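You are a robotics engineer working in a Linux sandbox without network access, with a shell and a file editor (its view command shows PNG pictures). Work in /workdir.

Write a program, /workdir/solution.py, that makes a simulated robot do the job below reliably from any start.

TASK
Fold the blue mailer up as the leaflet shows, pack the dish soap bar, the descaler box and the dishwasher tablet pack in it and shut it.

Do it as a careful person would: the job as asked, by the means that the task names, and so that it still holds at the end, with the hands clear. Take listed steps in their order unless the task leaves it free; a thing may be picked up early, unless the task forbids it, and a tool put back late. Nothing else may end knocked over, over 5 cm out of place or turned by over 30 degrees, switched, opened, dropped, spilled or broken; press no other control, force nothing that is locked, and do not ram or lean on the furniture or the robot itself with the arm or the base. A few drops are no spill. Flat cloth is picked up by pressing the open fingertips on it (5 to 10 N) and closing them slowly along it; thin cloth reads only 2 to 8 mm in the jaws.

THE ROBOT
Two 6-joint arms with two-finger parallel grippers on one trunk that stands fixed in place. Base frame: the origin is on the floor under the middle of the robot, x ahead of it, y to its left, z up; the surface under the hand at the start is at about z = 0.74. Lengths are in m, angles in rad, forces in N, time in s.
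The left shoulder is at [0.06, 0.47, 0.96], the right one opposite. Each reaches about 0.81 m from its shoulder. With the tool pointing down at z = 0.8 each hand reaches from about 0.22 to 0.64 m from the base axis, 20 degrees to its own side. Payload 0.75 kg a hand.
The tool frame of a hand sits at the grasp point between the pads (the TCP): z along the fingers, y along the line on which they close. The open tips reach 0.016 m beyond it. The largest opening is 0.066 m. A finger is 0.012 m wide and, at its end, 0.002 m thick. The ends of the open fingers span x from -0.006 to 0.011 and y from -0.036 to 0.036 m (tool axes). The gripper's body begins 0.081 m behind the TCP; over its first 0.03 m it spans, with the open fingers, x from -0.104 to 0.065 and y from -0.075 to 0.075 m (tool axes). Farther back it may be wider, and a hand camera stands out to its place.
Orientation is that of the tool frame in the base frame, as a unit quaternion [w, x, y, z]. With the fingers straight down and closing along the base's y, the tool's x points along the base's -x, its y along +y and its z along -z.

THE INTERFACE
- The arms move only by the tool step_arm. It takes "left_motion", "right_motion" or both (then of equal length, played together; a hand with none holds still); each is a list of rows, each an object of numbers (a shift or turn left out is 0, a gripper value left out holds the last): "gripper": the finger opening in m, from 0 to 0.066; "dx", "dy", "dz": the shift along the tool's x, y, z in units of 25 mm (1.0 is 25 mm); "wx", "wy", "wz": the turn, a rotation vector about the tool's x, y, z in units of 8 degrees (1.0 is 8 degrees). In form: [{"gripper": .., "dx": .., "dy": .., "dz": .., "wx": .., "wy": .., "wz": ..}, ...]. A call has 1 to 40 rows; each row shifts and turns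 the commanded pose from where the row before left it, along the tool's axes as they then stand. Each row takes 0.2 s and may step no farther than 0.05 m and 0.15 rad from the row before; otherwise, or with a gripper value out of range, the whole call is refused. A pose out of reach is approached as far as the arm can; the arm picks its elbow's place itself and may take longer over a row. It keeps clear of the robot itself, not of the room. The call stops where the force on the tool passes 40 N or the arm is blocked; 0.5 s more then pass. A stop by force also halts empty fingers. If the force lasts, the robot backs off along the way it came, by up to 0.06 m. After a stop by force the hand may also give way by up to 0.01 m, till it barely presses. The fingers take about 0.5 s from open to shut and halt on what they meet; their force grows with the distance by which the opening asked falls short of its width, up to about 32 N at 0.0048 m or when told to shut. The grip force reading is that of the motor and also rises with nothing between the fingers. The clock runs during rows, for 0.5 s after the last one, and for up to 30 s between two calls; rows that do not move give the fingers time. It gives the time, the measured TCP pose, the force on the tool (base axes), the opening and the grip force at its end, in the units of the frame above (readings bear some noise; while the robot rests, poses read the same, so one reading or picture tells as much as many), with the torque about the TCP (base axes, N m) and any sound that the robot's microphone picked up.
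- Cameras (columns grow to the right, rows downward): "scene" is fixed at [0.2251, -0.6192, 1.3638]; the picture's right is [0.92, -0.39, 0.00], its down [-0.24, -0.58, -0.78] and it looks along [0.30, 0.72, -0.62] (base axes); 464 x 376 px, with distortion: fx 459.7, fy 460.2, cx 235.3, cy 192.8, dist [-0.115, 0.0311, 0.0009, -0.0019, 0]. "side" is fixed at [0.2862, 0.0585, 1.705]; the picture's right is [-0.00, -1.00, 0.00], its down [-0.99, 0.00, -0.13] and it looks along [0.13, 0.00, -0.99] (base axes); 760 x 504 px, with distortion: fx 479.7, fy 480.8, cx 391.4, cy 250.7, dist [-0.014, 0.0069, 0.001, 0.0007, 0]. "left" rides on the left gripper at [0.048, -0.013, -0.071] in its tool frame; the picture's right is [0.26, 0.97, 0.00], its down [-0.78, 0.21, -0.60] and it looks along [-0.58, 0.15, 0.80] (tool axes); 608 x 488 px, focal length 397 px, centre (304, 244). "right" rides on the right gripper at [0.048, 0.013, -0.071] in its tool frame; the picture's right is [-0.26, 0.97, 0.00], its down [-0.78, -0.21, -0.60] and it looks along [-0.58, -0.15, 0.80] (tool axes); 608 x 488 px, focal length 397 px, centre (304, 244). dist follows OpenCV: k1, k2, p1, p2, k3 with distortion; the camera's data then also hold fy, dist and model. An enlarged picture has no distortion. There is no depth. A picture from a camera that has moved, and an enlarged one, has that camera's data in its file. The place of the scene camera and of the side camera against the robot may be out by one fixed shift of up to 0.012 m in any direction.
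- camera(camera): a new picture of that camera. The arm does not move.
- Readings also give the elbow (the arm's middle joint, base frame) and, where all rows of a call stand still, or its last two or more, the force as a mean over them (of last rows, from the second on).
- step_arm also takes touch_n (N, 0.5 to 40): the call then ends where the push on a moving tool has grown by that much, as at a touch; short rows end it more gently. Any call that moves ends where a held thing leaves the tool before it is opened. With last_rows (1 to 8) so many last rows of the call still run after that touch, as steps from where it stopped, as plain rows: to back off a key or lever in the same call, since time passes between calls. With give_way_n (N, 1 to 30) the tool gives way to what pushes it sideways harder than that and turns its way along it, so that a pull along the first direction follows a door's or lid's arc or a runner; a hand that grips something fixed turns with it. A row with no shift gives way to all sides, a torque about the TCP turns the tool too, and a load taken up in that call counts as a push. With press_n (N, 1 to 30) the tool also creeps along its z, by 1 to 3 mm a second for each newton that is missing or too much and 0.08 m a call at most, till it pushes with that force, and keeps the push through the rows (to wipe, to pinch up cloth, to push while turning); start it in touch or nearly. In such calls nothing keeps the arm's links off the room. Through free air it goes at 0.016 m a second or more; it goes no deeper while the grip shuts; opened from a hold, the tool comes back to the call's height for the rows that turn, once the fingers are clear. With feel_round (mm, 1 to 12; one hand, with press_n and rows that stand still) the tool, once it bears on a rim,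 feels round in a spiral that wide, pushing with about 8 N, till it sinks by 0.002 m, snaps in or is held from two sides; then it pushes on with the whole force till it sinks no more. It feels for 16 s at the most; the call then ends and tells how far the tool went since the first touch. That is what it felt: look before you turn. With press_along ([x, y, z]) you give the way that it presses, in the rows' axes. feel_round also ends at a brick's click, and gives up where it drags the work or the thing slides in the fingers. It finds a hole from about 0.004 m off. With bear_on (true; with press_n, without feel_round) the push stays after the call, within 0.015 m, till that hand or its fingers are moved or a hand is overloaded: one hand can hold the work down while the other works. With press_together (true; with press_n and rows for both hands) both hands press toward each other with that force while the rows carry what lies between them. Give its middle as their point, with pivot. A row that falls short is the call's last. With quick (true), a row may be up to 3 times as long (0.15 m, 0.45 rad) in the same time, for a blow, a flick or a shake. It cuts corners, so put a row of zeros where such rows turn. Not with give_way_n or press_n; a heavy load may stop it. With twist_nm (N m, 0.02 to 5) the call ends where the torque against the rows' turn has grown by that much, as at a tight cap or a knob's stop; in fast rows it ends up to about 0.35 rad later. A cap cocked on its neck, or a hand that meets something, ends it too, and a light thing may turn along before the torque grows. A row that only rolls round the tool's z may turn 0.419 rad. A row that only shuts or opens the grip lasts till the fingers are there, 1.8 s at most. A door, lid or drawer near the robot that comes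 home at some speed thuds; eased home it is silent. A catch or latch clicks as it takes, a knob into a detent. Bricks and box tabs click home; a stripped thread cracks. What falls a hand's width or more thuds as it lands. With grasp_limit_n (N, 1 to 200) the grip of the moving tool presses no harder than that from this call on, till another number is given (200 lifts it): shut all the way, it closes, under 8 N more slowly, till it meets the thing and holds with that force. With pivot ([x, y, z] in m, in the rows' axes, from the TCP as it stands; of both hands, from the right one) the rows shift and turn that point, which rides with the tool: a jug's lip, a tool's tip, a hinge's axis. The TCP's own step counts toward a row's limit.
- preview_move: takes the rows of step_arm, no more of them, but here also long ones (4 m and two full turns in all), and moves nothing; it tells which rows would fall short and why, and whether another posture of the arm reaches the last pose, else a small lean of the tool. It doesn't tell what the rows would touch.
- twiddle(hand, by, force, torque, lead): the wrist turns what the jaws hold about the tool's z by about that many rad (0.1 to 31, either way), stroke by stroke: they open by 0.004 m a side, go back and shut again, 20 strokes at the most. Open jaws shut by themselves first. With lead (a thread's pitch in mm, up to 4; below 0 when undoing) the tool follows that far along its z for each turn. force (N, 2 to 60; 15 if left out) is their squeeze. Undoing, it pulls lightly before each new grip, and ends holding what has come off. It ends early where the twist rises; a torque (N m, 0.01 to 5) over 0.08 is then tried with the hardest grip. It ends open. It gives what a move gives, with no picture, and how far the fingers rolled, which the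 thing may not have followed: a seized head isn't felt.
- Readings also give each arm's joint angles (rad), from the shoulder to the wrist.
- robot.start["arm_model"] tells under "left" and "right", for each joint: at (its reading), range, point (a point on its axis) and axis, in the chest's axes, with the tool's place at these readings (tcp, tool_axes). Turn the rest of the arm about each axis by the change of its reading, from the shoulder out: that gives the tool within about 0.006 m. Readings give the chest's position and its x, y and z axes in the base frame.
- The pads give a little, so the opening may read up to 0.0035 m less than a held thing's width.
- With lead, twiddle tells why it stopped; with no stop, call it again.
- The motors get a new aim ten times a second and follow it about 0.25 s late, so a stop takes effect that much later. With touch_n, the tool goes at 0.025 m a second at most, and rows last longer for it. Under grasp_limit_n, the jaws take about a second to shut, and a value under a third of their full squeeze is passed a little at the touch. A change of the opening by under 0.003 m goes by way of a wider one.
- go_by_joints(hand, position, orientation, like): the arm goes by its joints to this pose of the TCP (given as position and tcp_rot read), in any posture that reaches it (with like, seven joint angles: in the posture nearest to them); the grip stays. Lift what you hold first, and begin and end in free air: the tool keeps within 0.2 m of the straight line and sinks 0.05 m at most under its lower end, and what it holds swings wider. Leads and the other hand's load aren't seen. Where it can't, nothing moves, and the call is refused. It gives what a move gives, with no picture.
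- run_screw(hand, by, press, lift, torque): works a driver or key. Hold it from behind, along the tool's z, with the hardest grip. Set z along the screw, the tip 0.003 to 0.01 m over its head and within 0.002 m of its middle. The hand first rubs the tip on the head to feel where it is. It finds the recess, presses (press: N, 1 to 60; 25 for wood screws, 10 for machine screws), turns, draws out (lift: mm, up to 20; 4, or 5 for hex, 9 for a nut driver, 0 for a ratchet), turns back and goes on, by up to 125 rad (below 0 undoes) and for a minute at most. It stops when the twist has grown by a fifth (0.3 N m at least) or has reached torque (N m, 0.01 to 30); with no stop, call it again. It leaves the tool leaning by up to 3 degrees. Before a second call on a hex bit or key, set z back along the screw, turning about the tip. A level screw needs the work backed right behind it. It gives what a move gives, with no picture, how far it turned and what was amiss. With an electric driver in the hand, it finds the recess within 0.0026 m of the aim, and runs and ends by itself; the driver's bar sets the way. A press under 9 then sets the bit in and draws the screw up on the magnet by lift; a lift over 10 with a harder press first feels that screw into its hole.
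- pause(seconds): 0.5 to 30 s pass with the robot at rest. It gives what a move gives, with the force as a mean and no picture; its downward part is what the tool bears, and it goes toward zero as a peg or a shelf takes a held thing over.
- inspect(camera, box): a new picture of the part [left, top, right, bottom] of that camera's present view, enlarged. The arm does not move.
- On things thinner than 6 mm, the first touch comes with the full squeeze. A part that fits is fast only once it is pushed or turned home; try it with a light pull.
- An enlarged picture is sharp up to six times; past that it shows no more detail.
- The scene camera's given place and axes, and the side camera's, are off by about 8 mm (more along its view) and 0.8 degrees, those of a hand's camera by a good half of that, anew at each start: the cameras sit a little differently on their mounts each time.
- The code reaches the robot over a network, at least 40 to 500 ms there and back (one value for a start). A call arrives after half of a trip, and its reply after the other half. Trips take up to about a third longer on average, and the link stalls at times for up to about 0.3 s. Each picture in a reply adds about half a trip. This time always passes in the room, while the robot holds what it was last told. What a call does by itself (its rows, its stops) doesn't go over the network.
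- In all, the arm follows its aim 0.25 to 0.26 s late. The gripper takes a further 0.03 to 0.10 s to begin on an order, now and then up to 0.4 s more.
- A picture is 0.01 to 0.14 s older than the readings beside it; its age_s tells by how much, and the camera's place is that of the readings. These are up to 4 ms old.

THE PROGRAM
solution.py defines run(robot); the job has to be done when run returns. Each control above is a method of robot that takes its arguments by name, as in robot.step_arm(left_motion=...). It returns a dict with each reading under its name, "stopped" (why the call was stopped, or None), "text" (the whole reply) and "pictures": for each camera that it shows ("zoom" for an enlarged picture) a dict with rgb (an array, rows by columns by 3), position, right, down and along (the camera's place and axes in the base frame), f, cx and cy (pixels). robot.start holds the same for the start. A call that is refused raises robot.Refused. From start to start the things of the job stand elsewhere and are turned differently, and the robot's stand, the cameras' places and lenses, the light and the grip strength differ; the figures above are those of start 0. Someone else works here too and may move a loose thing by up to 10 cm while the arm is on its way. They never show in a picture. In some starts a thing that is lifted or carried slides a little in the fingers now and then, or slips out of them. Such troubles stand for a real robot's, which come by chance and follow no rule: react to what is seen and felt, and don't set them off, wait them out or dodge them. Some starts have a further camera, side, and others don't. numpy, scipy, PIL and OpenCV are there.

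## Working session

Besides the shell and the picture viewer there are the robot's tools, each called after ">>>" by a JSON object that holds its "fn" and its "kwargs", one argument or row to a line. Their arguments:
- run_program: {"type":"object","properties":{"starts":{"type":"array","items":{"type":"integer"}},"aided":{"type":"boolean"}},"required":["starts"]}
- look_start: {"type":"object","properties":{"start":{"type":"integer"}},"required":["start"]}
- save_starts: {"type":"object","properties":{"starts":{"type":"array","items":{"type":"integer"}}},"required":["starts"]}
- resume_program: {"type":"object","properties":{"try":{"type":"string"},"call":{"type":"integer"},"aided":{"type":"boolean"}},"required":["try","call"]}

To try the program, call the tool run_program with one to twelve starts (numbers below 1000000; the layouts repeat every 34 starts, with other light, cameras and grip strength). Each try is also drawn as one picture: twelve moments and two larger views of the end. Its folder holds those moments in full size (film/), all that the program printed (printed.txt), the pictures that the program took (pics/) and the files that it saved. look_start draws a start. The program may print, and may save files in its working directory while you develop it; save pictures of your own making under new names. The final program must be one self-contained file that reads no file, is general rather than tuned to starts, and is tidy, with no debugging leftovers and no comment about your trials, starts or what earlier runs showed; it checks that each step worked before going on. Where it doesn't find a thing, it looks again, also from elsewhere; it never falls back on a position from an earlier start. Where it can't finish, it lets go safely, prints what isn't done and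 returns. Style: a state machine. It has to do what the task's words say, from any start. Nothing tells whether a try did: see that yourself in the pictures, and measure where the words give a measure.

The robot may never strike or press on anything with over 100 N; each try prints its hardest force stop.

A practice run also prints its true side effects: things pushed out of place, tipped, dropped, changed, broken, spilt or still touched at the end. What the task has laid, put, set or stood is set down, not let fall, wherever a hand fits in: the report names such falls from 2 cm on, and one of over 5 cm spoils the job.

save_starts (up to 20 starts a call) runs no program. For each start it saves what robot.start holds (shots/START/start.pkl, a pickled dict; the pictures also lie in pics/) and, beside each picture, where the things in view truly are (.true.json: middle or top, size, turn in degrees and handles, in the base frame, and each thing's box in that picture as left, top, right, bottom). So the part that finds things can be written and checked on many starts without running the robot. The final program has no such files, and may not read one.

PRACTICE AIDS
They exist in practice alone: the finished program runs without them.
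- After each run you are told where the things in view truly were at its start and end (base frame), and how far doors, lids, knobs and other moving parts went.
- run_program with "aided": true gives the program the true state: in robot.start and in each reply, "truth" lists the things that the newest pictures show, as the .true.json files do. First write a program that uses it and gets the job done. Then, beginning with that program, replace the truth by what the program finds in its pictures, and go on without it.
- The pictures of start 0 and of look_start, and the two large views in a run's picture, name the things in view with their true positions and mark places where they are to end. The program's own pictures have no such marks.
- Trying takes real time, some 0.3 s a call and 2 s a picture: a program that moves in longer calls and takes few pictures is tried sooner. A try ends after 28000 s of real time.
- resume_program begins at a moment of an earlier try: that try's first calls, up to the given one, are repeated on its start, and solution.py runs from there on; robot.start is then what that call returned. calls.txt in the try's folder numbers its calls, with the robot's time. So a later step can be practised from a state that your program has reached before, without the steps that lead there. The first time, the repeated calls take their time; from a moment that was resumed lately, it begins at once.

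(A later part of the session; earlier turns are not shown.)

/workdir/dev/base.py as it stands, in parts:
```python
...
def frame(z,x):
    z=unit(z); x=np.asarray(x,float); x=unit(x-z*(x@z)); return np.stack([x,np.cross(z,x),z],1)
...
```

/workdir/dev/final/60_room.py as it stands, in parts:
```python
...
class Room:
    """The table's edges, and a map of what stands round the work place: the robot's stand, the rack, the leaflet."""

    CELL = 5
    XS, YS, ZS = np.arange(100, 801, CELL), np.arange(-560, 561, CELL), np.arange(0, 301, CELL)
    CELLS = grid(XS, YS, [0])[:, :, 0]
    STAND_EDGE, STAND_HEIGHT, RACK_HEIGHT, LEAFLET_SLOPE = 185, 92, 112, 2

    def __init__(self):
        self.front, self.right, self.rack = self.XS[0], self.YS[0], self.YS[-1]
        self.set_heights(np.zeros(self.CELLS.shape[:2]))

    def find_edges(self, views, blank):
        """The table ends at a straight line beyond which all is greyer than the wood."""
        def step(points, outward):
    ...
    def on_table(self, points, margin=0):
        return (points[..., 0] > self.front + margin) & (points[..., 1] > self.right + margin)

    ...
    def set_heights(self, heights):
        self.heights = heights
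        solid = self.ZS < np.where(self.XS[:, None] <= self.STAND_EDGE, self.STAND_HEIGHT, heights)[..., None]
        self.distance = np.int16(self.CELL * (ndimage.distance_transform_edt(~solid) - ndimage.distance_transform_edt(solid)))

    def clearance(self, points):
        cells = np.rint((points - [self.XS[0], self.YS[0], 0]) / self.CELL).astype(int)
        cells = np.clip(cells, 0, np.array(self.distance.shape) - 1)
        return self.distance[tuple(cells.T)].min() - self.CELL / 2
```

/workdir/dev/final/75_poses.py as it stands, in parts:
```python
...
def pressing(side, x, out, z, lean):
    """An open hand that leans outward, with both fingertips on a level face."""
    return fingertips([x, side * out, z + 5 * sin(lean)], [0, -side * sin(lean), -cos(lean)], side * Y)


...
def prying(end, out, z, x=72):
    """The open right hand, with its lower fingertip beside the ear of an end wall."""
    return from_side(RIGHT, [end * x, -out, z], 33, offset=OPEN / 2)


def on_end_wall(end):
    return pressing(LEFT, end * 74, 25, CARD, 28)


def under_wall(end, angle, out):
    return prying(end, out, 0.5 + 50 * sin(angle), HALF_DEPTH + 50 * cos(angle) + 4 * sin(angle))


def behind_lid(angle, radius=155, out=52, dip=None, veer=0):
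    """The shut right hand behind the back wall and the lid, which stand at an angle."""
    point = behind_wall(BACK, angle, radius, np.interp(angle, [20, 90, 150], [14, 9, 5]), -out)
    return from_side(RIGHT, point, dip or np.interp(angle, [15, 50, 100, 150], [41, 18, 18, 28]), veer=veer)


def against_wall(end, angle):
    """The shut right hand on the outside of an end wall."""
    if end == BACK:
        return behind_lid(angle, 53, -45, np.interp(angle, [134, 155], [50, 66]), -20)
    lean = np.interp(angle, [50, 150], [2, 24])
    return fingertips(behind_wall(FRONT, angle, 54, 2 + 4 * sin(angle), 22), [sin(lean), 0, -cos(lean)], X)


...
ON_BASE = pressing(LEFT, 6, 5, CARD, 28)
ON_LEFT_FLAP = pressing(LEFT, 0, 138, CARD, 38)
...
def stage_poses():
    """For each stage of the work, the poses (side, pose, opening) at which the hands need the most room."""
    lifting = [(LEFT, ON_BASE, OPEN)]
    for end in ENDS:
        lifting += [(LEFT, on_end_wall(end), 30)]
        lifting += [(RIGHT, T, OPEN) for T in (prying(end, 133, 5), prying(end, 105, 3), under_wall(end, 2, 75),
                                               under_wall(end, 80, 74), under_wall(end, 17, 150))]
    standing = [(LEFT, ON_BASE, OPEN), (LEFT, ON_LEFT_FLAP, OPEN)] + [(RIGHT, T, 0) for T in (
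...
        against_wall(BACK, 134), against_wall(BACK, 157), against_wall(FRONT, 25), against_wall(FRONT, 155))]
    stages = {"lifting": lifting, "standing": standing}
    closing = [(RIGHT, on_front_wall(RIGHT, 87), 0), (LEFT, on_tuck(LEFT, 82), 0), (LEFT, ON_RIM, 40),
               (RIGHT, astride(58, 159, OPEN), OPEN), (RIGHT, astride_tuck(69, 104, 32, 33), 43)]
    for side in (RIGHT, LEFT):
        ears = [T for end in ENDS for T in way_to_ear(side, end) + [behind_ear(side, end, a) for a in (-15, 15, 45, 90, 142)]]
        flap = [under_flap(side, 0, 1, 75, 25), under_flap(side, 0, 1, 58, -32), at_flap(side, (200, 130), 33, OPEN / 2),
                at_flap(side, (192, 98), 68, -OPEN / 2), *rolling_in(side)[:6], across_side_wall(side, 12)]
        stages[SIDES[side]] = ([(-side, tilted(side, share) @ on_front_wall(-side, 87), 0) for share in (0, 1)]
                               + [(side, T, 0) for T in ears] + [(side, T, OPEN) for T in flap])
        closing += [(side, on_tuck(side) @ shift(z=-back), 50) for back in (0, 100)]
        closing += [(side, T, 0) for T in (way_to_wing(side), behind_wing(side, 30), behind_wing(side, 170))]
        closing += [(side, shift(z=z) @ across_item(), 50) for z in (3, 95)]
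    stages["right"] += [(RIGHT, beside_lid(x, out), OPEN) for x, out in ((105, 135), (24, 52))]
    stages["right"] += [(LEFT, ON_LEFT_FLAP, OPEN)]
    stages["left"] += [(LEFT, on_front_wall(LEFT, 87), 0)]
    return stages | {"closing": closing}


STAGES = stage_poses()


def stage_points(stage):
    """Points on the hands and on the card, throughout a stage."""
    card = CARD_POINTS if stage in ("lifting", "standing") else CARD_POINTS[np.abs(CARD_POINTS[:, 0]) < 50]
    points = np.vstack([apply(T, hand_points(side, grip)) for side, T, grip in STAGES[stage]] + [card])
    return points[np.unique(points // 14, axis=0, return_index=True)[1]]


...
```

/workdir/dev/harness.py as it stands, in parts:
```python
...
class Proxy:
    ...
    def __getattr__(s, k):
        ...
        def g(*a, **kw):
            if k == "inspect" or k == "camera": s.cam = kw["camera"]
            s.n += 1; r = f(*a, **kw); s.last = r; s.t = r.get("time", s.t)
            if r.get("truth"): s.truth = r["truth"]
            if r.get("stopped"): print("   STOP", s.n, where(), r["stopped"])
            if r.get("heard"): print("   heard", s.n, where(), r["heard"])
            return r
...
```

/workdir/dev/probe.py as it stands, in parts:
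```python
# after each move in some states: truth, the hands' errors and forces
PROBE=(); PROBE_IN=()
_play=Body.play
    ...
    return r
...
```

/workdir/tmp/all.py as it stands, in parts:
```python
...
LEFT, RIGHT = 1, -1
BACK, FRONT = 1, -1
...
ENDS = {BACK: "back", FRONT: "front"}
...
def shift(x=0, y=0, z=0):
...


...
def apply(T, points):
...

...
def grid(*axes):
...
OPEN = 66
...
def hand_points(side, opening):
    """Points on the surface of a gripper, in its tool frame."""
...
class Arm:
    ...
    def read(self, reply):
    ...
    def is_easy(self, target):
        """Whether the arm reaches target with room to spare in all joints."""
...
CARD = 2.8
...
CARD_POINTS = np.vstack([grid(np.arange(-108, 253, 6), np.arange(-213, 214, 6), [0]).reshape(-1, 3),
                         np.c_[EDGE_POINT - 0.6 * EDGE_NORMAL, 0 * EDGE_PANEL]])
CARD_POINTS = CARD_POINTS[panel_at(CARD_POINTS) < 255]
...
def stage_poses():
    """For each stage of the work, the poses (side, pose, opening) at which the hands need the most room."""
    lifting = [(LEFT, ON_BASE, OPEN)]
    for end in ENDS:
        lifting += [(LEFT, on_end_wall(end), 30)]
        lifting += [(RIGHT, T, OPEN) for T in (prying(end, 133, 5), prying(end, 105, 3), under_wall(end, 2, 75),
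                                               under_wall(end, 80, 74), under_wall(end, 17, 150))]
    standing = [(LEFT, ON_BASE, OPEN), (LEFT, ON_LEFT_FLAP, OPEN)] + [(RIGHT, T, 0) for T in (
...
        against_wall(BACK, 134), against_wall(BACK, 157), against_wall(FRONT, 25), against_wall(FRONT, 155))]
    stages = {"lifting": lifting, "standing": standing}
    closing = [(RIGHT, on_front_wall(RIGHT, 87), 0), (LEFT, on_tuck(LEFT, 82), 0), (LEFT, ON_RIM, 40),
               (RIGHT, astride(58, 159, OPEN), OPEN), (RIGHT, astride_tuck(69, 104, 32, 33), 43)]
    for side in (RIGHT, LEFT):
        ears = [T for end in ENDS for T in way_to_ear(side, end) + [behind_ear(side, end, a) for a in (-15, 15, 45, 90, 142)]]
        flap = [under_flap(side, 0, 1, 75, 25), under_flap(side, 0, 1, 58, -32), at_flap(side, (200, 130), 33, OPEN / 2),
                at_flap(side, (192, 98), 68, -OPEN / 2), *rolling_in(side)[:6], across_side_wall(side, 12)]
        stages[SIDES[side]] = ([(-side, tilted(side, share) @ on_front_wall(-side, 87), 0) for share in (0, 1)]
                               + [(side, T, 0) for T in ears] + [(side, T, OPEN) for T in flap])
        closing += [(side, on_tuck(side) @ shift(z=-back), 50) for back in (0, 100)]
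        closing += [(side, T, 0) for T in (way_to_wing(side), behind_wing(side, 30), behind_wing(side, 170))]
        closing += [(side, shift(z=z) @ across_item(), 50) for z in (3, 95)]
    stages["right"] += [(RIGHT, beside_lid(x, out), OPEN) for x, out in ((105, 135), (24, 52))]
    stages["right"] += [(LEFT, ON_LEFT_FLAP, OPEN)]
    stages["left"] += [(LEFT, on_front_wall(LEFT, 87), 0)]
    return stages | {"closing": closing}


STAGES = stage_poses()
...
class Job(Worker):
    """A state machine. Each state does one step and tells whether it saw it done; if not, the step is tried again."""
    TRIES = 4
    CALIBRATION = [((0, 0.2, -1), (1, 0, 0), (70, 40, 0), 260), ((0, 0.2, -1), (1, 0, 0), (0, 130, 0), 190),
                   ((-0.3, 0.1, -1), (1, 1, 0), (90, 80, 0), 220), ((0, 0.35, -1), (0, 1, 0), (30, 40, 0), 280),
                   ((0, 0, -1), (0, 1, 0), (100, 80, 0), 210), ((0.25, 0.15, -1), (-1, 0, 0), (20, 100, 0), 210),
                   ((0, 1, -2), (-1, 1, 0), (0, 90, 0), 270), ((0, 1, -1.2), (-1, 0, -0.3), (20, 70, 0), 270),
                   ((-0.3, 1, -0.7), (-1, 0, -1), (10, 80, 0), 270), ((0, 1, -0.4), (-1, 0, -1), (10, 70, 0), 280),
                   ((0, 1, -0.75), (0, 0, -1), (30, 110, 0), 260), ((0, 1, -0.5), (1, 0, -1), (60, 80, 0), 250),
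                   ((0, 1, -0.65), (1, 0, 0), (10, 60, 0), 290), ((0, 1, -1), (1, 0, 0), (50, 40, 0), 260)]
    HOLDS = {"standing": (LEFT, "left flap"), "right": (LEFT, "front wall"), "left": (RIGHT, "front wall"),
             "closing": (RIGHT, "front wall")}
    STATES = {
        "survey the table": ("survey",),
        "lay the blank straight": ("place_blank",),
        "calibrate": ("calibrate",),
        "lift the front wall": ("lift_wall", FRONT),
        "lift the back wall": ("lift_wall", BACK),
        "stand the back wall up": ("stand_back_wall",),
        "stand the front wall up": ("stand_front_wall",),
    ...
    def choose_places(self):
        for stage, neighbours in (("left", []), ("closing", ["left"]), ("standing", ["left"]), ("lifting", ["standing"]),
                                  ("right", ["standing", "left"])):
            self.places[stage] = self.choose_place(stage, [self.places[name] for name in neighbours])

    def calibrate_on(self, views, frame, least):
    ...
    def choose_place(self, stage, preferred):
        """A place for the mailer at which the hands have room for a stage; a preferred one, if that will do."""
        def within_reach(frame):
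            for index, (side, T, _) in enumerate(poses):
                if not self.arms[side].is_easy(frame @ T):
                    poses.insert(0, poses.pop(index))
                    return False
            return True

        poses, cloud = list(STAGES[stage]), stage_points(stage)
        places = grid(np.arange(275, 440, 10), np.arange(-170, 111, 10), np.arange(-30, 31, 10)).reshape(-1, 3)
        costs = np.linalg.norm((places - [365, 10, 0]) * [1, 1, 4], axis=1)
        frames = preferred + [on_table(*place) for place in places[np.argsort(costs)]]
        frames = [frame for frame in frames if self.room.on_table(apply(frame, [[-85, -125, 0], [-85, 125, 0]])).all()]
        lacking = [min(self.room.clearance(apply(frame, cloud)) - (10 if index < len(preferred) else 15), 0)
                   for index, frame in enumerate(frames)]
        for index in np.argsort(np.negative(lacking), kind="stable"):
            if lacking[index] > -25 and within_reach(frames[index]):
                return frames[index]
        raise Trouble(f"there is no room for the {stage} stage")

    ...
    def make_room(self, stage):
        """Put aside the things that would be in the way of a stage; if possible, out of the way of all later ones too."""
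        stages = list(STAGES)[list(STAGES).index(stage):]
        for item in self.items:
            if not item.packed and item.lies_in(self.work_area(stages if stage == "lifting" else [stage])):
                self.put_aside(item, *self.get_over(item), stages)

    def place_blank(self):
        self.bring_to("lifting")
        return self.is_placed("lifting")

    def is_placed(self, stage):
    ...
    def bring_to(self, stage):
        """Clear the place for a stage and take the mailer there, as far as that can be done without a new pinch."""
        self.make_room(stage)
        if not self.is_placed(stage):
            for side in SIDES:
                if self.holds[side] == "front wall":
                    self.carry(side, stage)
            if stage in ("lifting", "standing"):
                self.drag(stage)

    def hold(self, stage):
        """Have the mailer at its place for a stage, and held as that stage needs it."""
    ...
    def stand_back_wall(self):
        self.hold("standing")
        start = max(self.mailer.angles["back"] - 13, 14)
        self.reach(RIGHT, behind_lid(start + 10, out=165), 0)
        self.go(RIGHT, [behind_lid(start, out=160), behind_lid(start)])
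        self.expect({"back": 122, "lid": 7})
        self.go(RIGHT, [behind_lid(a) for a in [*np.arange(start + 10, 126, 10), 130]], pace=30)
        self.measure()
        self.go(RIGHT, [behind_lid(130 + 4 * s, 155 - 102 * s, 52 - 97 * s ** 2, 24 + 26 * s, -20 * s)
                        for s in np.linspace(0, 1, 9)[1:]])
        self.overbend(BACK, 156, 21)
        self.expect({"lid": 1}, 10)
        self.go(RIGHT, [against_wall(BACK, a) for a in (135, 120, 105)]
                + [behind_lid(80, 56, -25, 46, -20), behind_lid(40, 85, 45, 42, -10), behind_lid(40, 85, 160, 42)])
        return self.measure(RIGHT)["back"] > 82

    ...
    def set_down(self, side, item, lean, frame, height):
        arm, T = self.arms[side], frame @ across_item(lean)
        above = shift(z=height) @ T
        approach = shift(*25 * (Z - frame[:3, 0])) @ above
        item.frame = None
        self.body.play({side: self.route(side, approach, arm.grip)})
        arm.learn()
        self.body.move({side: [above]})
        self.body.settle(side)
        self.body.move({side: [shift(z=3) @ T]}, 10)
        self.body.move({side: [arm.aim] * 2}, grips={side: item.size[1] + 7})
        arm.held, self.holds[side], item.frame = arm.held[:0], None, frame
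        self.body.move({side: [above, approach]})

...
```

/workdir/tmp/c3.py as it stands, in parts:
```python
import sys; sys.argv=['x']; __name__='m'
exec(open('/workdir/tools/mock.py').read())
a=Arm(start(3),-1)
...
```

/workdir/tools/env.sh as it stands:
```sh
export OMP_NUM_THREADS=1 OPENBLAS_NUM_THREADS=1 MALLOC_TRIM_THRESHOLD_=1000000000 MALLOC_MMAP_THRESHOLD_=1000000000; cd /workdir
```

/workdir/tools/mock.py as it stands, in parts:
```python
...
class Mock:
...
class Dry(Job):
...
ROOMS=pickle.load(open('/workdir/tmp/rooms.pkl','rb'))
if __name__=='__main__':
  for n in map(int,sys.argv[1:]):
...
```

```bash
cd /workdir; . tools/env.sh; sed -i 's/LEAFLET_SLOPE = 185, 92, 112, 2/LEAFLET_SLOPE = 180, 88, 112, 2/' dev/final/60_room.py; python3 - <<'E'
exec(open('/workdir/tools/mock.py').read().replace("__name__=='__main__'","False"))
L=STAGES['lifting']; STAGES['lf']=[L[0]]+L[7:]; STAGES['lb']=L[:7]
for n in (1,10,23,22):
    m=Mock(n); j=m.job=Dry(m); R=ROOMS[n]; j.room.set_heights(R['heights']); j.room.front,j.room.right=R['front'],R['right']
    for st in ('lifting','lf','lb','standing','right','left','closing'):
        card = CARD_POINTS if st in ("lifting","lf","lb", "standing") else CARD_POINTS[np.abs(CARD_POINTS[:, 0]) < 50]
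        P=np.vstack([apply(T, hand_points(side, grip)) for side, T, grip in STAGES[st]]+[card]); P=P[np.unique(P//10,axis=0,return_index=True)[1]]
        places=grid(np.arange(255,440,10),np.arange(-190,151,20),np.arange(-50,51,10)).reshape(-1,3)
        fr=[on_table(*p) for p in places]; ok=[j.room.on_table(apply(f,[[-85,-125,0],[-85,125,0]])).all() for f in fr]
        c=np.array([min(j.room.clearance(apply(f,P)),15) if o else -99 for f,o in zip(fr,ok)]); out=[]
        for i in np.argsort(-c+1e-3*np.linalg.norm((places-[365,10,0])*[1,1,4],axis=1))[:600]:
            if all(j.arms[s].is_easy(fr[i]@T) for s,T,_ in STAGES[st]): out.append((places[i].astype(int).tolist(),float(c[i])))
            if len(out)==2: break
        print(n,st,out)
E
```

```text
1 lifting [([315, -110, 10], -7.5), ([315, -130, 10], -7.5)]
1 lf [([315, -110, 10], -7.5), ([345, -130, 0], -7.5)]
1 lb [([305, 130, 0], 12.5), ([305, -130, 0], 12.5)]
1 standing [([335, -70, -20], 15.0), ([345, -110, -10], 15.0)]
1 right [([375, 10, 0], 15.0), ([385, 10, 0], 15.0)]
1 left [([375, -10, 0], 15.0), ([375, -30, 0], 15.0)]
1 closing [([365, 10, 0], 15.0), ([375, 10, 0], 15.0)]
10 lifting [([315, -30, 10], -7.5), ([315, -50, 10], -7.5)]
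10 lf [([315, -30, 10], -7.5), ([315, -50, 10], -7.5)]
10 lb [([305, 10, 0], 12.5), ([305, -10, 0], 12.5)]
10 standing [([315, 10, -10], -7.5), ([315, -10, -10], -7.5)]
10 right [([415, -190, 10], 15.0), ([425, -190, 10], 15.0)]
10 left [([375, -10, 0], 15.0), ([385, -10, 0], 15.0)]
10 closing [([365, 10, 0], 15.0), ([355, 10, 0], 15.0)]
23 lifting [([345, -130, 10], 2.5), ([315, -30, 10], -7.5)]
23 lf [([345, -130, 0], 2.5), ([345, -130, 10], 2.5)]
23 lb [([315, -70, 0], 15.0), ([315, -90, 0], 15.0)]
23 standing [([335, -70, -20], 15.0), ([345, -90, -20], 15.0)]
23 right [([375, 10, 0], 15.0), ([385, 10, 0], 15.0)]
23 left [([365, -130, 0], 12.5), ([365, -110, 0], 9.5)]
23 closing [([365, 10, 0], 15.0), ([355, 10, 0], 15.0)]
22 lifting [([355, -10, 0], 15.0), ([355, -30, 0], 15.0)]
22 lf [([355, -10, 0], 15.0), ([355, -30, 0], 15.0)]
22 lb [([345, 10, 0], 15.0), ([355, -10, 0], 15.0)]
22 standing [([345, 10, 0], 15.0), ([355, -10, 0], 15.0)]
22 right [([375, 10, 0], 15.0), ([385, 10, 0], 15.0)]
22 left [([375, -10, 0], 15.0), ([385, -10, 0], 15.0)]
22 closing [([365, 10, 0], 15.0), ([375, 10, 0], 15.0)]
```

```bash
cd /workdir; . tools/env.sh; cat > tools/ed.py <<'E'
def sub(f,a,b,n=1):
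    import glob
    p=glob.glob('/workdir/dev/final/'+f+'*')[0]; s=open(p).read(); assert s.count(a)>=1,(f,a); open(p,'w').write(s.replace(a,b) if n==0 else s.replace(a,b,n))
E
python3 - <<'E'
exec(open('/workdir/tools/ed.py').read())
sub('75','return pressing(LEFT, end * 74, 25, CARD, 28)','return pressing(LEFT, end * 74, 25, CARD, 8)')
s=open('dev/final/75_poses.py').read(); a=s.index('    lifting = [(LEFT, ON_BASE, OPEN)]'); b=s.index('    closing = [(RIGHT, on_front_wall')
s=s[:a]+'''    stages = {}
    for end in (FRONT, BACK):
        stages["lift " + ENDS[end]] = [(LEFT, ON_BASE, OPEN), (LEFT, on_end_wall(end), 30)] + [(RIGHT, T, OPEN) for T in (
            prying(end, 133, 5), prying(end, 105, 3), under_wall(end, 2, 75), under_wall(end, 80, 74), under_wall(end, 17, 150))]
    stages["stand back"] = [(LEFT, ON_LEFT_FLAP, OPEN)] + [(RIGHT, T, 0) for T in (
        behind_lid(16, out=160), behind_lid(16), behind_lid(35), behind_lid(55), behind_lid(130), behind_lid(40, 85, 160, 42),
        against_wall(BACK, 134), against_wall(BACK, 157))]
    stages["stand front"] = [(LEFT, ON_LEFT_FLAP, OPEN)] + [(RIGHT, against_wall(FRONT, angle), 0) for angle in (25, 155)]
'''+s[b:]
s=s.replace('''STAGES = stage_poses()
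''','''STAGES = stage_poses()
FLAT_STAGES = list(STAGES)[:4]
''')
s=s.replace('''    card = CARD_POINTS if stage in ("lifting", "standing") else CARD_POINTS[np.abs(CARD_POINTS[:, 0]) < 50]
''','''    card = CARD_POINTS if stage in FLAT_STAGES[:3] else CARD_POINTS[np.abs(CARD_POINTS[:, 0]) < 50]
''')
open('dev/final/75_poses.py','w').write(s)
sub('90','''    HOLDS = {"standing": (LEFT, "left flap"), "right": (LEFT, "front wall"), "left": (RIGHT, "front wall"),
             "closing": (RIGHT, "front wall")}''','''    HOLDS = {"stand back": (LEFT, "left flap"), "stand front": (LEFT, "left flap"), "right": (LEFT, "front wall"),
             "left": (RIGHT, "front wall"), "closing": (RIGHT, "front wall")}''')
sub('90','''        for stage, neighbours in (("left", []), ("closing", ["left"]), ("standing", ["left"]), ("lifting", ["standing"]),
                                  ("right", ["standing", "left"])):
            self.places[stage] = self.choose_place(stage, [self.places[name] for name in neighbours])
''','''        for stage, *neighbours in (["left"], ["closing", "left"], ["lift front", "left"], ["lift back", "lift front", "left"],
                                   ["stand back", "lift back", "left"], ["stand front", "stand back", "left"],
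                                   ["right", "stand front", "left"]):
            self.places[stage] = self.choose_place(stage, [self.places[name] for name in neighbours])
''')
sub('90','stages if stage == "lifting" else [stage]','stages if stage == "lift front" else [stage]')
sub('90','''        self.bring_to("lifting")
        return self.is_placed("lifting")''','''        self.bring_to("lift front")
        return self.is_placed("lift front")''')
sub('90','if stage in ("lifting", "standing"):','if stage in FLAT_STAGES:')
sub('90','self.bring_to("lifting")','self.bring_to("lift " + name)')
sub('90','self.hold("standing")','self.hold("stand back")')
sub('90','self.hold("standing")','self.hold("stand front")')
sub('90','np.arange(275, 440, 10), np.arange(-170, 111, 10), np.arange(-30, 31, 10)','np.arange(265, 440, 10), np.arange(-170, 111, 10), np.arange(-30, 31, 10)')
E
grep -n "lifting\|standing\"" dev/final/*.py; (python3 tools/mock.py 0 1 3 22 > tmp/m1.txt 2>&1) & python3 tools/mock.py 10 23 12 > tmp/m2.txt 2>&1; wait; cut -c1-330 tmp/m1.txt tmp/m2.txt | grep -v park
```

```text
start 0 [348. -39.  19.] front 240 right -395 rack 350.0
    [375 -10   0] [375 -10   0] [375 -10   0] [375 -10   0] [365   0   0] [365   0   0] [375  10   0] cal 29 calls 401 pics 192 t 1123 cpu 24
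start 1 [297.  82. -28.] front 190 right -285 rack 435.0
    [375 -10   0] [375 -10   0] [315 -30  20] [315 -30  20] [335 -60 -20] [335 -60 -20] [375  10   0] cal 32 calls 381 pics 194 t 1074 cpu 23
     lift the front wall get_under_ear plate 2
     lift the front wall lift_wall plate 2
start 3 [ 325. -175.   12.] front 195 right -495 rack 245.0
lay the blank straight: there is no free place for the dish soap bar
   GAVE UP at lay the blank straight
    [ 405 -110   10] [335 -70   0] [365  10   0] [365  10   0] [365 -30   0] [365 -30   0] [415 -30 -10] cal 0 calls 38 pics 14 t 118 cpu 31
start 22 [305.  25.  -1.] front 185 right -345 rack 405.0
    [375 -10   0] [375 -10   0] [355   0   0] [355   0   0] [355   0   0] [355   0   0] [375  10   0] cal 31 calls 372 pics 189 t 1055 cpu 30
start 10 [258.  16. -10.] front 175 right -350 rack 395.0
    [375 -10   0] [375 -10   0] [315  10  20] [305  10   0] [315  20 -10] [375 -10   0] [365  10   0] cal 30 calls 439 pics 208 t 1230 cpu 27
     lift the front wall get_under_ear plate 2
     lift the front wall lift_wall plate 2
     stand the back wall up stand_back_wall leaflet 4
start 23 [284. -29. -17.] front 195 right -340 rack 400.0
    [ 365 -120    0] [365  10   0] [325 -90  20] [325 -90  20] [315 -70   0] [ 365 -120    0] [375  10   0] cal 32 calls 428 pics 209 t 1207 cpu 27
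start 12 [270. -37.  -1.] front 190 right -440 rack 300.0
    [375 -80   0] [355 -30  10] [355  10   0] [355  10   0] [335  10   0] [375 -80   0] [375  10   0] cal 26 calls 433 pics 203 t 1217 cpu 34
     pack the descaler box get_over plate 4
     pack the descaler box pick_up plate 2
     pack the descaler box set_down plate -8
```

```bash
cd /workdir; . tools/env.sh; python3 - <<'E'
exec(open('/workdir/tools/ed.py').read())
sub('90','''["lift front", "left"], ["lift back", "lift front", "left"],
                                   ["stand back", "lift back", "left"], ["stand front", "stand back", "left"],
                                   ["right", "stand front", "left"]):''','''["stand back", "left"], ["lift front", "stand back"],
                                   ["lift back", "lift front", "stand back"], ["stand front", "stand back", "left"],
                                   ["right", "stand front", "left"]):''')
sub('90','approach = shift(*25 * (Z - frame[:3, 0])) @ above','approach = shift(*25 * (Z - frame[:3, 0] * (frame[2, 3] > 0))) @ above')
E
cat > dev/t.py <<'E'
SHOW=("back","front","lid")
PROBE=("stand the back wall up",); PROBE_IN=("overbend",); Job.TRIES=3
E
sed -i 's/print("   STOP", s.n, where(), r\["stopped"\])/print("   STOP", s.n, where().split("\/")[-1], r["stopped"][:70])/; s/print("   heard", s.n, where(), r\["heard"\])/print("<%s>" % r["heard"], end="")/' dev/harness.py
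sed -i 's/raise Trouble(f"a move was stopped: {reply\[.stopped.\]}")/raise Trouble(reply["stopped"].split(" (the readings")[0])/' dev/final/70_body.py; grep -n "raise Trouble" dev/final/70_body.py
python3 tools/mock.py 3 | grep -v park | cut -c1-200; python3 tools/build.py dev/aid.py,dev/probe.py,dev/t.py
```

```text
20:            raise Trouble(f"{control} was refused: {refusal}") from None
57:                    raise Trouble(reply["stopped"].split(" (the readings")[0])
start 3 [ 325. -175.   12.] front 195 right -495 rack 245.0
    [ 405 -110   10] [335 -70   0] [365 -30   0] [365 -30   0] [365  10   0] [365 -30   0] [415 -30 -10] cal 25 calls 433 pics 197 t 1210 cpu 53
     lift the back wall drag rack 4
     stand the back wall up drag rack 8
     fold the right ears in hold rack 2
     fold the right ears in look rack 8
     raise the left wall raise_side q5 8
     fold the left wing fold_wing rack 8
     fold the left wing look rack 8
```

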